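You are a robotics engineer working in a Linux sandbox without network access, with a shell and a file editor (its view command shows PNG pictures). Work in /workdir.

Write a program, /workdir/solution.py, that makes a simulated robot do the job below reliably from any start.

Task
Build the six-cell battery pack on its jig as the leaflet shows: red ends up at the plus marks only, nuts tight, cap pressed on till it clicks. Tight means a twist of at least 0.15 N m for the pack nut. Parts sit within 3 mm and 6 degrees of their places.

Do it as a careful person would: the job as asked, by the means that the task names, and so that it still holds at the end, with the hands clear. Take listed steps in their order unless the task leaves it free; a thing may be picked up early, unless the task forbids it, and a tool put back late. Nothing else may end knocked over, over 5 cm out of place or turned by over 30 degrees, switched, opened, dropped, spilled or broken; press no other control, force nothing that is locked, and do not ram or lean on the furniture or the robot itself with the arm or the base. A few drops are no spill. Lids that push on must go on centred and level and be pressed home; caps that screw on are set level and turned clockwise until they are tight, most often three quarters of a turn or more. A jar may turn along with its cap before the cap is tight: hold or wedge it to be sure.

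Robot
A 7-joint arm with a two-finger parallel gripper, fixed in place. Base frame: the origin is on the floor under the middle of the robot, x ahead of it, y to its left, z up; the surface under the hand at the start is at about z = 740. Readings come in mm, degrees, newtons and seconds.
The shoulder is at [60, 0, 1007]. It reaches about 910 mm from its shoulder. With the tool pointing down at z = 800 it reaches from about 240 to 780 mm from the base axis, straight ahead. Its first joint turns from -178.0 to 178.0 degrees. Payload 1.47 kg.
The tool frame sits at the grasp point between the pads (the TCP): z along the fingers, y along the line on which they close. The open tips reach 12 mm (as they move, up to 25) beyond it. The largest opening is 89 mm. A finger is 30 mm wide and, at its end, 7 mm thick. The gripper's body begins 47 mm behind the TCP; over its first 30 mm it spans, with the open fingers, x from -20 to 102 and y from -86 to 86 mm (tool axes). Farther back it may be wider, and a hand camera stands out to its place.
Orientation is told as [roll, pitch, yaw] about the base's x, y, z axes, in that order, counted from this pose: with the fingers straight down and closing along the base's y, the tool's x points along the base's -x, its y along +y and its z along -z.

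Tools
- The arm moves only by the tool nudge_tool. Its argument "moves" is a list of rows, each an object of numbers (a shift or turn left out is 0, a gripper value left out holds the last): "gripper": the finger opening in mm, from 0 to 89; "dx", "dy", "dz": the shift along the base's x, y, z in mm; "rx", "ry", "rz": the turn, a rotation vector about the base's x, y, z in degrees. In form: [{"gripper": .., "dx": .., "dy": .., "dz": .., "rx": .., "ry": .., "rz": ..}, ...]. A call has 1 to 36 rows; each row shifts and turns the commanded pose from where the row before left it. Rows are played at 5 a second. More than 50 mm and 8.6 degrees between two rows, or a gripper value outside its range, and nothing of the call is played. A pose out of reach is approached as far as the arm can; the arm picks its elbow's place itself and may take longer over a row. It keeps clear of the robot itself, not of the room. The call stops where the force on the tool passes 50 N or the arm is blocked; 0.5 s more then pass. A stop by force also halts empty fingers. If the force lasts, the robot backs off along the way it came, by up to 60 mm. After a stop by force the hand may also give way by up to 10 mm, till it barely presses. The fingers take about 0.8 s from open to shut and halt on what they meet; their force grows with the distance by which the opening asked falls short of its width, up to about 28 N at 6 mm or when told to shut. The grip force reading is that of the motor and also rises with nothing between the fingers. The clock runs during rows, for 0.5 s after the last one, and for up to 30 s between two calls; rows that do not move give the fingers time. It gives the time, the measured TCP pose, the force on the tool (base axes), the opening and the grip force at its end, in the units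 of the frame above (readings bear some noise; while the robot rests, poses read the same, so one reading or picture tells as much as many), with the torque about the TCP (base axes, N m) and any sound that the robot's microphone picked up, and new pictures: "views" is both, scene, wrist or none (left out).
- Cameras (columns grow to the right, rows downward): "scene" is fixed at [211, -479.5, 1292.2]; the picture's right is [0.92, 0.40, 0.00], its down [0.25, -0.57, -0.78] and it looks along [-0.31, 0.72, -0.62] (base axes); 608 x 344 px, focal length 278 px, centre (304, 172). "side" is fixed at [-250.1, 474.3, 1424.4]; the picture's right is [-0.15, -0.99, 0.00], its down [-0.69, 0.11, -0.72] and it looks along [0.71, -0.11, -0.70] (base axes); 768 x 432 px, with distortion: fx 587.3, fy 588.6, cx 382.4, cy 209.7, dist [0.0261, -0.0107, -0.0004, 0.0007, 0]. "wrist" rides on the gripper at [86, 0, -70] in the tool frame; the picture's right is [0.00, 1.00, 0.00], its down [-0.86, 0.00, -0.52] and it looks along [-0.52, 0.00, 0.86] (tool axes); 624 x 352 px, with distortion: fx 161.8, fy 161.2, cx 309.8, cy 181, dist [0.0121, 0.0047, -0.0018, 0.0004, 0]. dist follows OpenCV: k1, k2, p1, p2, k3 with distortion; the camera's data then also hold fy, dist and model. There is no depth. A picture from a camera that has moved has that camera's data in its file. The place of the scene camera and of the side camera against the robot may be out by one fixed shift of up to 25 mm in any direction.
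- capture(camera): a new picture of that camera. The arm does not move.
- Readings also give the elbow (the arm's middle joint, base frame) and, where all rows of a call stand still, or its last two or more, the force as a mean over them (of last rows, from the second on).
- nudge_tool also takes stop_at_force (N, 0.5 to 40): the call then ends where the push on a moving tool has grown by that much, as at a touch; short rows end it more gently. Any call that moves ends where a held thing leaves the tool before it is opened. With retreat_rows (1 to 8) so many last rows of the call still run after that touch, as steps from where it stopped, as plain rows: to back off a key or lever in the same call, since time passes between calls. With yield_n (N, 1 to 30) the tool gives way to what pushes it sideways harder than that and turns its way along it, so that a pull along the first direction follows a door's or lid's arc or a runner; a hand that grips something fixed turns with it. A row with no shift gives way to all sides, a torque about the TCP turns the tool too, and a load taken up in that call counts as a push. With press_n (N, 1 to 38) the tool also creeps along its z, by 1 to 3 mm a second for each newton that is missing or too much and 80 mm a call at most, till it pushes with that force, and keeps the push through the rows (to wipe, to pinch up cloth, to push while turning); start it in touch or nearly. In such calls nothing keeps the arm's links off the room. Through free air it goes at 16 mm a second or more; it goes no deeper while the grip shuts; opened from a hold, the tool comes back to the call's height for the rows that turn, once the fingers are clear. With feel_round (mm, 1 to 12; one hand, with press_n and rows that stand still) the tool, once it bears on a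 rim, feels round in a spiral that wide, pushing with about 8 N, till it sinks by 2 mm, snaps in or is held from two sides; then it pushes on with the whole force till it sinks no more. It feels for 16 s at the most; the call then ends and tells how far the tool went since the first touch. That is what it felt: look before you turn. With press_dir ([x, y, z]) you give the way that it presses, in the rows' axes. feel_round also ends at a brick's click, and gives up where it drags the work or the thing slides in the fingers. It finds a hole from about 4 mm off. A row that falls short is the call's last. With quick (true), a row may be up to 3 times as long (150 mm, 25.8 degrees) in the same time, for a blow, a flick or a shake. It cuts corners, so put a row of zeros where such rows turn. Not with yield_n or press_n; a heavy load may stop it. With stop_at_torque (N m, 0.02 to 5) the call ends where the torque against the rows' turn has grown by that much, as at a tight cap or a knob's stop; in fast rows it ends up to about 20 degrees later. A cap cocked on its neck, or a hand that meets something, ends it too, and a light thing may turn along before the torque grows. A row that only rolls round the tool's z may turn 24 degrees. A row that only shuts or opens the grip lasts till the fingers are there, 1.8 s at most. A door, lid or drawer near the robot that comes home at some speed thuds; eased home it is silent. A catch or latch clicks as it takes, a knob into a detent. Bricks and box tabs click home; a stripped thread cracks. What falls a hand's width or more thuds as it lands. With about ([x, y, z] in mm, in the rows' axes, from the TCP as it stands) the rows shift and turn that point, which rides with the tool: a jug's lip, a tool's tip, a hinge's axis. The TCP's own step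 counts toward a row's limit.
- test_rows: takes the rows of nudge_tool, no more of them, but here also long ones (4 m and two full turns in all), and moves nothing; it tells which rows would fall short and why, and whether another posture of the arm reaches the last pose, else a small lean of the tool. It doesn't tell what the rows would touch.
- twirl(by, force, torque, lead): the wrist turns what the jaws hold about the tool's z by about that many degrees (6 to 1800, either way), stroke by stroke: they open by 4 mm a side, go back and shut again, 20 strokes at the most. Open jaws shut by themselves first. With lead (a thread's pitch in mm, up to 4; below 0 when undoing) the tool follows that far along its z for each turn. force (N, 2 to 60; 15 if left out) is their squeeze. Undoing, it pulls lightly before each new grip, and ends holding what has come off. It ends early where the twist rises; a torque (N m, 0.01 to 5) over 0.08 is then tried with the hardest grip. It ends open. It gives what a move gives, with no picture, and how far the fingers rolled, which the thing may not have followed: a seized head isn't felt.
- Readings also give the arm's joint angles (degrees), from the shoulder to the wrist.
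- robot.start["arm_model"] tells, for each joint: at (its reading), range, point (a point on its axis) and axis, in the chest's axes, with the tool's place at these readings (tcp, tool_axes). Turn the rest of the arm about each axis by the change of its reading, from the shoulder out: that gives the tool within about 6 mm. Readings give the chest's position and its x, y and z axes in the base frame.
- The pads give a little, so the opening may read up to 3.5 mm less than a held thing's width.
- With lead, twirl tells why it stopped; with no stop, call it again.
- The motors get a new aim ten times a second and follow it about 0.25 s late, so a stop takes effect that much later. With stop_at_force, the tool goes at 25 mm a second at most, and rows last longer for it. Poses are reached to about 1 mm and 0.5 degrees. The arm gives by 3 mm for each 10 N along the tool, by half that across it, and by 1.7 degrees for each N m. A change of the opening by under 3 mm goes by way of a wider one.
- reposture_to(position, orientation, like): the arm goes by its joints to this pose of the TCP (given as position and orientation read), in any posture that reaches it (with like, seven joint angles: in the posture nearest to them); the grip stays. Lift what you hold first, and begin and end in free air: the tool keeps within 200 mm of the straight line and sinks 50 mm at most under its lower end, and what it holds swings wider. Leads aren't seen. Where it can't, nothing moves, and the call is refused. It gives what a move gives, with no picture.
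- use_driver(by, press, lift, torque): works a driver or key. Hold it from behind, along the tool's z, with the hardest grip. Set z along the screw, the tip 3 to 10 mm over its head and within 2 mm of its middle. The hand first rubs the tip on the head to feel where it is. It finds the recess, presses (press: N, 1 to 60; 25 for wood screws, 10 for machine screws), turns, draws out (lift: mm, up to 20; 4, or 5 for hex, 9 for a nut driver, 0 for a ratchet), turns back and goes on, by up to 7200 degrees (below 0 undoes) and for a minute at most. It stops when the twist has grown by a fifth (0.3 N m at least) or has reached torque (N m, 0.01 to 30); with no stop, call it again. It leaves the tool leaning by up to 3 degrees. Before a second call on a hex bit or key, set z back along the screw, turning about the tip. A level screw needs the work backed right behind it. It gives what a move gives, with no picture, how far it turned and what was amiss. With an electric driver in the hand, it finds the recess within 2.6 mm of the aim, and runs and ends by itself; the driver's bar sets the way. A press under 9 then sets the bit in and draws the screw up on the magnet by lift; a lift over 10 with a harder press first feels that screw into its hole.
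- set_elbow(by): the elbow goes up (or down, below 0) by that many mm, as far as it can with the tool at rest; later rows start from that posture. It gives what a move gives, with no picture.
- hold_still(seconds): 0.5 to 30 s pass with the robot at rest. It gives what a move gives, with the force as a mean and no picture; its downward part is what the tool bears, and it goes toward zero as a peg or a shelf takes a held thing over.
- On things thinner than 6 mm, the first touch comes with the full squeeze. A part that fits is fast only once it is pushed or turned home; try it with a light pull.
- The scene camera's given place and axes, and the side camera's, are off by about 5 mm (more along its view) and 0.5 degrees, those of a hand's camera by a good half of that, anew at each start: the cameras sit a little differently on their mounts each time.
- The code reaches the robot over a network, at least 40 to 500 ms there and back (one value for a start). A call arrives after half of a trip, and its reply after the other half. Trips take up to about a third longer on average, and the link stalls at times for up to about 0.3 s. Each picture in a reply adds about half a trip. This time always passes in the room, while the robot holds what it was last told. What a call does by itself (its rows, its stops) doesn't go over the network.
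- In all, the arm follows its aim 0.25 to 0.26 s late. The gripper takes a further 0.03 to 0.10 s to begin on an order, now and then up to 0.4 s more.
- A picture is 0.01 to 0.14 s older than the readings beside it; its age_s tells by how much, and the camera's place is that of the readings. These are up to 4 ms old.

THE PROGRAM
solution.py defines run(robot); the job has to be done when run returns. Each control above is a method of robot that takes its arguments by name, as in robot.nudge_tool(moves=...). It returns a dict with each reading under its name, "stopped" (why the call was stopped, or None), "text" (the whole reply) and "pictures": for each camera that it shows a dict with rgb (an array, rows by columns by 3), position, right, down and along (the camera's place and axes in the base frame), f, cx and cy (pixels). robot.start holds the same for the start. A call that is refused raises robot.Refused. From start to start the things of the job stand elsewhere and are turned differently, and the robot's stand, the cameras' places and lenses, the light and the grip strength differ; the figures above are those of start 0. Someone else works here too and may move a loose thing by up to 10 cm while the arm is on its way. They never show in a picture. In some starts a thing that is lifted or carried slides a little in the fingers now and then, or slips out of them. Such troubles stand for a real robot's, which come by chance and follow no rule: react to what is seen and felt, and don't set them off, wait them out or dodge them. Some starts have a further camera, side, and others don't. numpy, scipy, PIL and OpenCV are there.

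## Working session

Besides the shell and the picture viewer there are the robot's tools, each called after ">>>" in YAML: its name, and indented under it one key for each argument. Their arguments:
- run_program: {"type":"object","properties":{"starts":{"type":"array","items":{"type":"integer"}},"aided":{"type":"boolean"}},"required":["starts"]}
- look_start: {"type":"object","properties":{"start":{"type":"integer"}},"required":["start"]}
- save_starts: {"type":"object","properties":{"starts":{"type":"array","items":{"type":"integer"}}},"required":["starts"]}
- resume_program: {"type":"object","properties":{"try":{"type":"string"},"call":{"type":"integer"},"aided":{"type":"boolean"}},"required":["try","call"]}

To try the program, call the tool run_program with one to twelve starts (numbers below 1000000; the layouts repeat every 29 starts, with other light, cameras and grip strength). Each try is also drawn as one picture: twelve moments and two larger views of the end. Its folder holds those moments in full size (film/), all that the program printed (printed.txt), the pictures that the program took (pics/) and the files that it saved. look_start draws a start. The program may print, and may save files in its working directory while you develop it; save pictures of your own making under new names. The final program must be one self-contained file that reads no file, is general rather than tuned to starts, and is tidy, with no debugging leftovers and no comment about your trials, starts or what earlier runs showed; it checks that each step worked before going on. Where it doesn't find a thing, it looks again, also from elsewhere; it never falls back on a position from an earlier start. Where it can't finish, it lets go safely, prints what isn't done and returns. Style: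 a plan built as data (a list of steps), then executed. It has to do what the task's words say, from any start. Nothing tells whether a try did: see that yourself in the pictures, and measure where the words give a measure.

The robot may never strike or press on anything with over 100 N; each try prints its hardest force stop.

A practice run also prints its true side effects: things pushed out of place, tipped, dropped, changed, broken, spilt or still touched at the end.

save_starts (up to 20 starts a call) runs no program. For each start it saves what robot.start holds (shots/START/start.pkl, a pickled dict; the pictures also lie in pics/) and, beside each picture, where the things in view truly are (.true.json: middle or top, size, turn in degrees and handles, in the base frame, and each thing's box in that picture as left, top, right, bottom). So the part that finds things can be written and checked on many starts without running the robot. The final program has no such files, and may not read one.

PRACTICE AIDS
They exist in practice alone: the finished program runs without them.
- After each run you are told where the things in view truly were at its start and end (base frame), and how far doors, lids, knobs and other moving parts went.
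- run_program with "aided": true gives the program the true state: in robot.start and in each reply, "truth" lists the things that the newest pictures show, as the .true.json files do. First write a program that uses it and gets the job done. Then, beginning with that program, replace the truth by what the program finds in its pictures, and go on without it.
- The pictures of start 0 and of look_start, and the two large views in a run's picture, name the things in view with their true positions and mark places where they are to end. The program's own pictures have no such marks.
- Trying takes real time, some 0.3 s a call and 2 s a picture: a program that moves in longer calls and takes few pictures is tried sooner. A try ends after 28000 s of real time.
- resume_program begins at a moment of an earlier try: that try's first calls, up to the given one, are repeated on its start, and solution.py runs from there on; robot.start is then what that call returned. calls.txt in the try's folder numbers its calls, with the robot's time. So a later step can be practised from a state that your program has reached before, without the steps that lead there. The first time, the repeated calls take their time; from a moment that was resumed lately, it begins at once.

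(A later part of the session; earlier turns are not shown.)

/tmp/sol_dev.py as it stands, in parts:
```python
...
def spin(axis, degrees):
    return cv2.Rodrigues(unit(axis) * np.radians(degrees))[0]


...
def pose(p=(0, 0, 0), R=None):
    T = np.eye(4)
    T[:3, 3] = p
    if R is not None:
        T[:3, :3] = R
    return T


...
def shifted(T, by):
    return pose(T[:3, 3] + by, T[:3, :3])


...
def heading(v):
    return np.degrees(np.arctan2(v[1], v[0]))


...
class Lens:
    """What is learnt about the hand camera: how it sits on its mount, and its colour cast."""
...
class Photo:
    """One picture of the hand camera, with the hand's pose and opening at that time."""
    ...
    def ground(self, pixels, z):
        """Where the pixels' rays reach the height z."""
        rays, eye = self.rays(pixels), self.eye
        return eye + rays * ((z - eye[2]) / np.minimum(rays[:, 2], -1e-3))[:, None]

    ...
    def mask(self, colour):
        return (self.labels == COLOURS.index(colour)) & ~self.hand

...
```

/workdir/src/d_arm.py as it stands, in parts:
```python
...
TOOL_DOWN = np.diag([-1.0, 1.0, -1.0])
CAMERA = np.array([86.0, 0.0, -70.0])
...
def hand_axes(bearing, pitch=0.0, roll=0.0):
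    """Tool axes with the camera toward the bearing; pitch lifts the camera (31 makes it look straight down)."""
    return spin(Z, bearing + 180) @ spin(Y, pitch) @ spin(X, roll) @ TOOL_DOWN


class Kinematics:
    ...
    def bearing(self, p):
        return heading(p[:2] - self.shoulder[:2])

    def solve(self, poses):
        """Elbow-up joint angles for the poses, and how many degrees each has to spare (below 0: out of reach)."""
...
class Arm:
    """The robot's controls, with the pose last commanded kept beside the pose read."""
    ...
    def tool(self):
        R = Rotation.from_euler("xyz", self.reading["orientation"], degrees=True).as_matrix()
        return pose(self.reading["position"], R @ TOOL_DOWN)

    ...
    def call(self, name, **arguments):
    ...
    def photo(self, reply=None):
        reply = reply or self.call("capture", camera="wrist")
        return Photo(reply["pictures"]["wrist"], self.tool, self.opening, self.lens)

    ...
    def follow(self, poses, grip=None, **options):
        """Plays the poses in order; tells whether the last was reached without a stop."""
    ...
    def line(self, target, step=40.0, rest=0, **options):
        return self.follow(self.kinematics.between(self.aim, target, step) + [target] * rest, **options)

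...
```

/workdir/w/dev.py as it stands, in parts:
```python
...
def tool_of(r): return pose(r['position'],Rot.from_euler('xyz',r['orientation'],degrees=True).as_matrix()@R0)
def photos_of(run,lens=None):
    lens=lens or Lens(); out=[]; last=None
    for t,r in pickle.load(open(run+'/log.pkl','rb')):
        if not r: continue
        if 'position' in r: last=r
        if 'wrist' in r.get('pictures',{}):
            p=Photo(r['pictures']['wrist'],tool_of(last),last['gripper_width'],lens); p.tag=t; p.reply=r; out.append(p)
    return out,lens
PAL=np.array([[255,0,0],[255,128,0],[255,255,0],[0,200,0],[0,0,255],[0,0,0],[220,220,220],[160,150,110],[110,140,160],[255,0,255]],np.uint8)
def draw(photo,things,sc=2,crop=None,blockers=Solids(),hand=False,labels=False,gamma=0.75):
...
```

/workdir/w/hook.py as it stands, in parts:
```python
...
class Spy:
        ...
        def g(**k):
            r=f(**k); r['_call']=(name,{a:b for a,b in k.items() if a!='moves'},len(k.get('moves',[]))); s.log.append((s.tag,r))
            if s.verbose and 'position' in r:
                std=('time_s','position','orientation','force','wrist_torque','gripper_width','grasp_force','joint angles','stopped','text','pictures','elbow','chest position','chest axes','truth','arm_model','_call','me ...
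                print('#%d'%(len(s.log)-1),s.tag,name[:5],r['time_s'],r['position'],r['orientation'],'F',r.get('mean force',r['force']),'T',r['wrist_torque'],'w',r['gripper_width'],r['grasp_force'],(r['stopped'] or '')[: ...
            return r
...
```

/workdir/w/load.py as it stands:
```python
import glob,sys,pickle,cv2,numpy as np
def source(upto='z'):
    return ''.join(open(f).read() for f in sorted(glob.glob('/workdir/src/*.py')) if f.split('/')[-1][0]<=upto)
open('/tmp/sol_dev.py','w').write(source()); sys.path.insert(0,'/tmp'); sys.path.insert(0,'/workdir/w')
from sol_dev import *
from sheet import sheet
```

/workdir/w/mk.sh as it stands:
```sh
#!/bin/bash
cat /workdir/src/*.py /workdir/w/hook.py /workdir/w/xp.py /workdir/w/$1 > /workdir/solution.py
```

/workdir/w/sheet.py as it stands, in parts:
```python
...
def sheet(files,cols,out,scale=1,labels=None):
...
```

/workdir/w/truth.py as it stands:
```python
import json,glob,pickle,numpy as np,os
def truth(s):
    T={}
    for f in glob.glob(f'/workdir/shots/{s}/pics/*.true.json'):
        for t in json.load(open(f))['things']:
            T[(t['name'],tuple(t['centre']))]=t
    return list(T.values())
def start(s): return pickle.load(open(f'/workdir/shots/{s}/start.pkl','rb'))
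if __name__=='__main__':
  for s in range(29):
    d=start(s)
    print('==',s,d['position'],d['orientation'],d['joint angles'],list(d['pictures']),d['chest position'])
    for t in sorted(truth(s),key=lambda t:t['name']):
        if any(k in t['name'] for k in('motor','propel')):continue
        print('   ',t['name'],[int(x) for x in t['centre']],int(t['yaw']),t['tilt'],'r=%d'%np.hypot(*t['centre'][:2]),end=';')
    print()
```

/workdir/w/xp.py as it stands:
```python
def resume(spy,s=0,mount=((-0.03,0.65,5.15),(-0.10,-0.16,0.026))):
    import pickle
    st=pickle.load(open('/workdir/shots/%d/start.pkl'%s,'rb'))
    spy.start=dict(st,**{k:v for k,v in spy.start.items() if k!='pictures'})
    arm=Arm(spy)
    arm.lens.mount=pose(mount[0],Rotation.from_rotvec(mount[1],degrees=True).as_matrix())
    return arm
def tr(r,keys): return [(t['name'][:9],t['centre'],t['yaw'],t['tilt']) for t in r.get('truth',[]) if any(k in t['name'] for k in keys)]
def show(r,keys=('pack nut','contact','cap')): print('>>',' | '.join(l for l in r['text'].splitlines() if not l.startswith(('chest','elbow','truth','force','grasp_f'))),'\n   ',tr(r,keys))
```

```bash
cd /workdir/w; python3 - <<'E'
from dev import *
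from truth import *
for s in range(29):
    d=start(s); lens=Lens(); p=Photo(d['pictures']['wrist'],tool_of(d),d['gripper_width'],lens)
    v,u=np.nonzero(p.mask('green')); g=p.ground(np.c_[u,v],780); g=g[np.hypot(g[:,0],g[:,1])<900]
    T=truth(s); f=lambda n:[(int(heading(t['centre'])),int(np.hypot(*t['centre'][:2]))) for t in T if n in t['name']]
    print(s,len(g),'green',int(np.median(np.degrees(np.arctan2(g[:,1],g[:,0])))),'tcp',int(heading(d['position'])),int(np.hypot(*d['position'][:2])),'stand',f('cell stand'),'pb',f('pack parts'),'nb',f('nut board'),'leaf',[(t['centre'],t['size'],t['yaw']) for t in T if 'pack leaflet' in t['name']],'nuts',f('pack nut'),'cap',f('connector cap'))
print(start(0)['arm_model']['range'])
E
```

```text
0 253 green 58 tcp 16 462 stand [] pb [] nb [(29, 519)] leaf [] nuts [(33, 505), (36, 679)] cap [(17, 444)]
numpy/_core/fromnumeric.py:3860: RuntimeWarning: Mean of empty slice.
  return _methods._mean(a, axis=axis, dtype=dtype,
numpy/_core/_methods.py:144: RuntimeWarning: invalid value encountered in scalar divide
  ret = ret.dtype.type(ret / rcount)
Traceback (most recent call last):
  File "<stdin>", line 7, in <module>
ValueError: cannot convert float NaN to integer
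```

```bash
cd /workdir/w; python3 - <<'E' 2>&1 | grep -v -i warn
from dev import *
from truth import *
ims=[]
for s in range(29):
    d=start(s); lens=Lens(); p=Photo(d['pictures']['wrist'],tool_of(d),d['gripper_width'],lens)
    v,u=np.nonzero(p.mask('green')); g=p.ground(np.c_[u,v],780) if len(u) else np.zeros((1,3)); g=np.r_[g[np.hypot(g[:,0],g[:,1])<900],np.zeros((1,3))]
    T=truth(s); f=lambda n:[(int(heading(t['centre'])),int(np.hypot(*t['centre'][:2]))) for t in T if n in t['name']]
    print(s,len(g),'green',int(np.median(np.degrees(np.arctan2(g[:,1],g[:,0])))),'tcp',int(heading(d['position'])),int(np.hypot(*d['position'][:2])),'st',f('cell stand'),'nb',f('nut board'),'leaf',[(t['centre'],t['size'],t['yaw']) for t in T if 'pack leaflet' in t['name']],'nuts',f('pack nut'),'cap',f('connector cap'),p.cast.round(2))
    if s in (1,2,3,4): ims+=[p.rgb[:,:,::-1].copy(),PAL[p.labels][:,:,::-1].copy()]
print(start(0)['arm_model']['range'])
sheet(ims,2,'a.png',1)
E
```

```text
0 254 green 58 tcp 16 462 st [] nb [(29, 519)] leaf [] nuts [(33, 505), (36, 679)] cap [(17, 444)] [1.07 1.   0.97]
1 1 green 0 tcp 7 462 st [] nb [(21, 600)] leaf [] nuts [(27, 614), (30, 762)] cap [(15, 495)] [1.01 1.   1.  ]
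2 1127 green 63 tcp 42 534 st [(57, 613)] nb [(23, 646)] leaf [] nuts [(28, 644), (38, 792)] cap [(25, 580)] [1.   1.   1.02]
3 852 green 59 tcp 57 365 st [(58, 565)] nb [] leaf [] nuts [(21, 600), (24, 630)] cap [(25, 555)] [1.06 1.   0.98]
4 250 green 63 tcp 10 402 st [] nb [(29, 519)] leaf [] nuts [(23, 555), (38, 594)] cap [(20, 511)] [1.01 1.   1.02]
5 1462 green 53 tcp 4 462 st [] nb [] leaf [] nuts [(33, 588), (28, 701)] cap [(24, 651)] [0.94 1.   1.04]
6 994 green 5 tcp 25 434 st [] nb [] leaf [] nuts [] cap [] [1.07 1.   0.96]
7 2752 green 50 tcp 11 467 st [] nb [(17, 622)] leaf [] nuts [(22, 755), (25, 701)] cap [(7, 585)] [1.04 1.   1.03]
8 2748 green 71 tcp 45 417 st [(71, 573)] nb [(31, 616)] leaf [] nuts [(43, 558), (37, 703)] cap [(21, 522)] [1.01 1.   1.02]
9 1559 green 16 tcp -43 447 st [] nb [(-31, 467)] leaf [] nuts [(-33, 509), (-24, 472)] cap [(-45, 395)] [0.98 1.   1.02]
10 2921 green 10 tcp -23 521 st [(2, 470)] nb [(-40, 526)] leaf [([713.0, -281.0, 873.0], [420.0, 193.0, 265.0], -76.0)] nuts [(-31, 439), (-29, 554)] cap [(-38, 465)] [0.99 1.   0.99]
11 4038 green 18 tcp -32 534 st [] nb [(-31, 467)] leaf [] nuts [(-6, 499), (-11, 434)] cap [(-25, 397)] [1.01 1.   1.  ]
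12 2846 green 65 tcp 39 504 st [] nb [] leaf [] nuts [] cap [] [1.08 1.   0.96]
13 1884 green 10 tcp -53 471 st [] nb [] leaf [] nuts [] cap [] [1.   1.   0.99]
14 623 green 69 tcp 71 368 st [(67, 597)] nb [] leaf [] nuts [(49, 528), (39, 706)] cap [(33, 515)] [1.07 1.   0.99]
15 1854 green 59 tcp 40 411 st [(58, 524)] nb [(21, 600)] leaf [] nuts [(27, 557), (28, 621)] cap [(17, 466)] [0.97 1.   1.  ]
16 2138 green 12 tcp -27 490 st [] nb [(-32, 536)] leaf [] nuts [(-34, 611), (-24, 674)] cap [(-45, 475)] [1.11 1.   0.97]
17 513 green 50 tcp 80 368 st [] nb [] leaf [] nuts [(26, 732), (27, 870)] cap [(9, 582)] [1.08 1.   0.96]
18 2325 green 60 tcp 23 450 st [] nb [(32, 636)] leaf [] nuts [(40, 582), (32, 767)] cap [(29, 558)] [1.09 1.   0.92]
19 782 green 17 tcp 5 472 st [(16, 440)] nb [] leaf [([696.0, 50.0, 873.0], [420.0, 193.0, 265.0], -93.0)] nuts [(-21, 406), (-14, 481)] cap [(-50, 352)] [0.96 1.   1.01]
20 2556 green 51 tcp 5 462 st [] nb [(19, 667)] leaf [] nuts [(17, 772), (37, 647)] cap [(13, 522)] [1.01 1.   1.  ]
21 939 green 54 tcp 46 358 st [(51, 609)] nb [] leaf [] nuts [(22, 622), (26, 764)] cap [(10, 573)] [1.03 1.   1.  ]
22 672 green 65 tcp 79 481 st [(65, 642)] nb [] leaf [] nuts [(29, 707), (33, 734)] cap [(30, 500)] [1.05 1.   0.95]
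23 1055 green 58 tcp 40 534 st [(63, 571)] nb [(25, 582)] leaf [([569.0, 686.0, 873.0], [420.0, 193.0, 265.0], -44.0)] nuts [(32, 579), (29, 759)] cap [(20, 604)] [1.06 1.   0.94]
24 910 green 47 tcp 67 515 st [] nb [] leaf [] nuts [(7, 628), (15, 729)] cap [(5, 576)] [0.98 1.   1.  ]
25 589 green 53 tcp 69 399 st [(52, 535)] nb [] leaf [] nuts [(18, 589), (29, 593)] cap [(10, 628)] [1.03 1.   1.03]
26 628 green 51 tcp 62 452 st [] nb [] leaf [] nuts [] cap [] [0.99 1.   1.01]
27 556 green 50 tcp 41 525 st [] nb [] leaf [] nuts [] cap [] [0.99 1.   0.99]
28 1703 green 13 tcp -37 533 st [] nb [(-28, 510)] leaf [] nuts [(-20, 500), (-39, 489)] cap [(-40, 424)] [1.09 1.   0.91]
[[-175.0, 175.0], [-116.0, 118.0], [-175.0, 175.0], [-3.0, 181.0], [-175.0, 175.0], [-95.0, 178.0], [-175.0, 175.0]]
```

View /workdir/w/a.png

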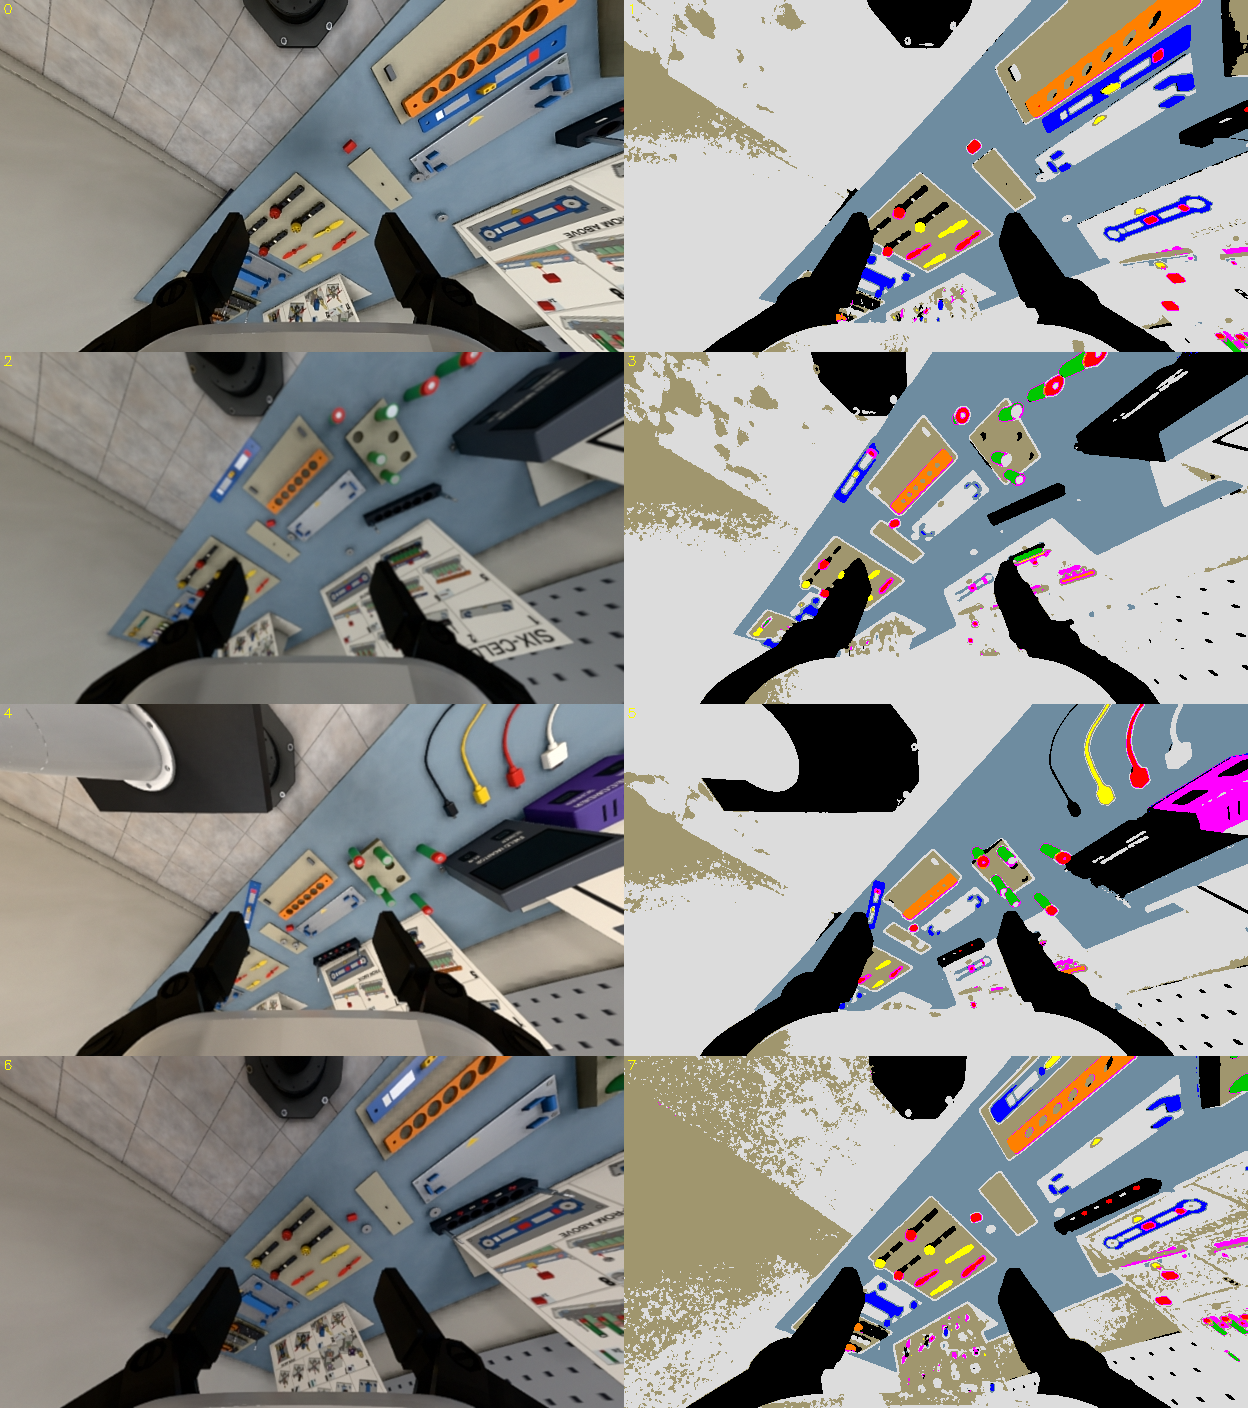

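```bash
cd /workdir/w; cat > e10.py <<'E'
def experiment(spy):
    arm=Arm(spy); K=arm.kinematics
    P=[arm.photo(spy.start)]
    b=K.bearing(arm.tool[:3,3])
    def view(b,r=300,z=1120,pitch=40):
        R=hand_axes(b,pitch); return pose(K.shoulder*(1,1,0)+r*(spin(Z,b)@X)+z*Z-R@CAMERA,R)
    arm.follow([shifted(arm.aim,Z*(1060-arm.aim[2,3])*t) for t in (0.33,0.66,1)])
    b=float(np.clip(b,-20,50)); T=view(b); q,sp=K.solve(T); print(q.round(),sp,T[:3,3])
    o=Rotation.from_matrix(T[:3,:3]@TOOL_DOWN).as_euler('xyz',degrees=True)
    r=arm.call('reposture_to',position=T[:3,3].tolist(),orientation=o.tolist(),like=q[0].tolist()); print(r['position'],r['joint angles']); arm.aim=T
    for d in (0,-22,22):
        arm.line(view(b+d),rest=1); arm.photo(); print(np.round(arm.tool[:3,3]-arm.aim[:3,3],1))
E
./mk.sh e10.py
```

```text
(no output)
```

>>> run_program:
  starts: [1,2,6,13,26]
  aided: true

```text
start 1: the program ran to its end; ended at 14 s after 8 calls; force stops 0; side effects: none; picture: runs/014_start1/film.png
truly, at the start (base frame, mm): cell holder middle [408.0, 582.0, 783.0], turned -50.0 degrees; battery cell middle [242.0, 462.0, 780.0], turned -45.0 degrees; battery cell middle [279.0, 426.0, 780.0], turned -45.0 degrees; battery cell middle [214.0, 414.0, 775.0], turned 79.0 degrees; battery cell middle [315.0, 462.0, 780.0], turned -45.0 degrees; battery cell middle [263.0, 588.0, 775.0], turned -39.0 degrees; battery cell middle [352.0, 499.0, 780.0], turned -45.0 degrees; cell spacer middle [352.0, 289.0, 760.0], turned -50.0 degrees; contact board middle [385.0, 335.0, 748.0], turned -52.0 degrees; pack nut middle [543.0, 287.0, 748.0], turned 80.0 degrees; pack nut middle [658.0, 385.0, 746.0], turned 113.0 degrees; connector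 cap middle [476.0, 136.0, 748.0], turned 138.0 degrees; red motor arm middle [599.0, 9.0, 770.0], turned -45.0 degrees; yellow motor arm middle [645.0, 55.0, 770.0], turned -45.0 degrees; nut board middle [560.0, 218.0, 747.0], turned -45.0 degrees; yellow propeller middle [699.0, 107.0, 750.0], turned -47.0 degrees
truly, at the end (base frame, mm): cell holder middle [408.0, 582.0, 783.0], turned -50.0 degrees; battery cell middle [242.0, 462.0, 780.0], turned -45.0 degrees; battery cell middle [279.0, 426.0, 780.0], turned -45.0 degrees; battery cell middle [214.0, 414.0, 775.0], turned 79.0 degrees; battery cell middle [315.0, 462.0, 780.0], turned -45.0 degrees; battery cell middle [263.0, 588.0, 775.0], turned -39.0 degrees; battery cell middle [352.0, 499.0, 780.0], turned -45.0 degrees; cell spacer middle [352.0, 289.0, 760.0], turned -50.0 degrees; contact board middle [385.0, 335.0, 748.0], turned -52.0 degrees; pack nut middle [543.0, 287.0, 748.0], turned 80.0 degrees; pack nut middle [658.0, 385.0, 746.0], turned 113.0 degrees; connector cap middle [476.0, 136.0, 748.0], turned 138.0 degrees; pack parts board middle [328.0, 269.0, 747.0], turned -50.0 degrees; nut board middle [560.0, 218.0, 747.0], turned -45.0 degrees; red motor arm middle [599.0, 9.0, 770.0], turned -45.0 degrees; cell stand middle [297.0, 481.0, 750.0], turned -45.0 degrees
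[[  9. -83.   0. 177.   0.  46.  -0.]] [9.49986676] [ 335.52637479   42.82197986 1011.09715455]
[335.9, 42.6, 1011.5] [9.2, -83.1, -0.3, 176.5, -0.8, 46.5, 0.7]
[ 0.3 -0.1  0.4]
[-0.2 -1.5  0. ]
[-1.3  0.2 -0.3]

start 2: the program ran to its end; ended at 11 s after 8 calls; force stops 0; side effects: none; picture: runs/014_start2/film.png
truly, at the start (base frame, mm): cell holder middle [468.0, 597.0, 783.0], turned 119.0 degrees; battery cell middle [277.0, 498.0, 780.0], turned -45.0 degrees; battery cell middle [281.0, 410.0, 775.0], turned 67.0 degrees; battery cell middle [246.0, 553.0, 775.0], turned -175.0 degrees; battery cell middle [351.0, 498.0, 780.0], turned -45.0 degrees; battery cell middle [213.0, 599.0, 775.0], turned 27.0 degrees; battery cell middle [387.0, 535.0, 780.0], turned -45.0 degrees; cell spacer middle [411.0, 326.0, 760.0], turned -45.0 degrees; contact board middle [391.0, 176.0, 748.0], turned -45.0 degrees; pack nut middle [566.0, 308.0, 748.0], turned 102.0 degrees; pack nut middle [624.0, 488.0, 746.0], turned 132.0 degrees; connector cap middle [523.0, 252.0, 748.0], turned -75.0 degrees; pack parts board middle [389.0, 304.0, 747.0], turned -45.0 degrees; cell stand middle [332.0, 516.0, 750.0], turned -45.0 degrees; nut board middle [595.0, 253.0, 747.0], turned -45.0 degrees
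truly, at the end (base frame, mm): cell holder middle [468.0, 597.0, 783.0], turned 119.0 degrees; battery cell middle [277.0, 498.0, 780.0], turned -45.0 degrees; battery cell middle [281.0, 410.0, 775.0], turned 67.0 degrees; battery cell middle [246.0, 553.0, 775.0], turned -175.0 degrees; battery cell middle [351.0, 498.0, 780.0], turned -45.0 degrees; battery cell middle [213.0, 599.0, 775.0], turned 27.0 degrees; battery cell middle [387.0, 535.0, 780.0], turned -45.0 degrees; cell spacer middle [411.0, 326.0, 760.0], turned -45.0 degrees; contact board middle [391.0, 176.0, 748.0], turned -45.0 degrees; pack nut middle [566.0, 308.0, 748.0], turned 102.0 degrees; pack nut middle [624.0, 488.0, 746.0], turned 132.0 degrees; connector cap middle [523.0, 252.0, 748.0], turned -75.0 degrees; pack parts board middle [389.0, 304.0, 747.0], turned -45.0 degrees; cell stand middle [332.0, 516.0, 750.0], turned -45.0 degrees
[[ 47. -83.   0. 176.   0.  47.  -0.]] [9.53053951] [ 250.10724657  204.46387008 1011.09715455]
[250.2, 204.6, 1011.2] [46.7, -82.9, 0.3, 176.5, 0.8, 46.4, -0.6]
[0.1 0.1 0.1]
[-0.9  0.7 -2.8]
[ 1.2 -1.3 -0.8]

start 6: the program ran to its end; ended at 12 s after 8 calls; force stops 0; side effects: none; picture: runs/014_start6/film.png
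truly, at the start (base frame, mm): 
truly, at the end (base frame, mm): 
[[ 29. -83.   0. 176.   0.  46.  -0.]] [9.57719939] [ 303.72791669  136.02227473 1011.09715455]
[304.0, 135.8, 1011.0] [28.8, -82.9, 0.4, 176.4, 0.7, 46.5, -0.3]
[ 0.2 -0.1 -0.1]
[ 0.2 -0.3  0.1]
[-0.   0.7 -0.2]

start 13: the program ran to its end; ended at 11 s after 8 calls; force stops 0; side effects: none; picture: runs/014_start13/film.png
truly, at the start (base frame, mm): 
truly, at the end (base frame, mm): 
[[-20. -83.   0. 176.  -0.  47.   0.]] [9.54610696] [ 322.28259769  -95.56305853 1011.09715455]
[322.7, -95.8, 1010.8] [-19.8, -82.6, -0.4, 176.4, -0.4, 46.3, 0.1]
[ 0.3 -0.1 -0.1]
[-0.4  0.4 -0.2]
[-0.2  0.1 -0.2]

start 26: the program ran to its end; ended at 10 s after 8 calls; force stops 0; side effects: none; picture: runs/014_start26/film.png
truly, at the start (base frame, mm): 
truly, at the end (base frame, mm): 
[[ 50. -83.   0. 176.  -0.  46.   0.]] [9.52302584] [ 239.21186331  213.91473265 1011.09715455]
[239.3, 214.0, 1011.0] [49.6, -82.9, 0.5, 176.5, 0.9, 46.4, -0.6]
[-0.   0.2  0. ]
[-1.8 -0.7  1.5]
[-2.  -1.1 -0.2]
```

```bash
cd /workdir/w; python3 - <<'E'
from dev import *
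ims=[]
for s in (6,13,26):
    P,_=photos_of('../runs/014_start%d'%s); ims+=[draw(P[0],[],1),draw(P[1],[],1)]
sheet(ims,2,'a.png',1.3)
E
```

```text
(no output)
```

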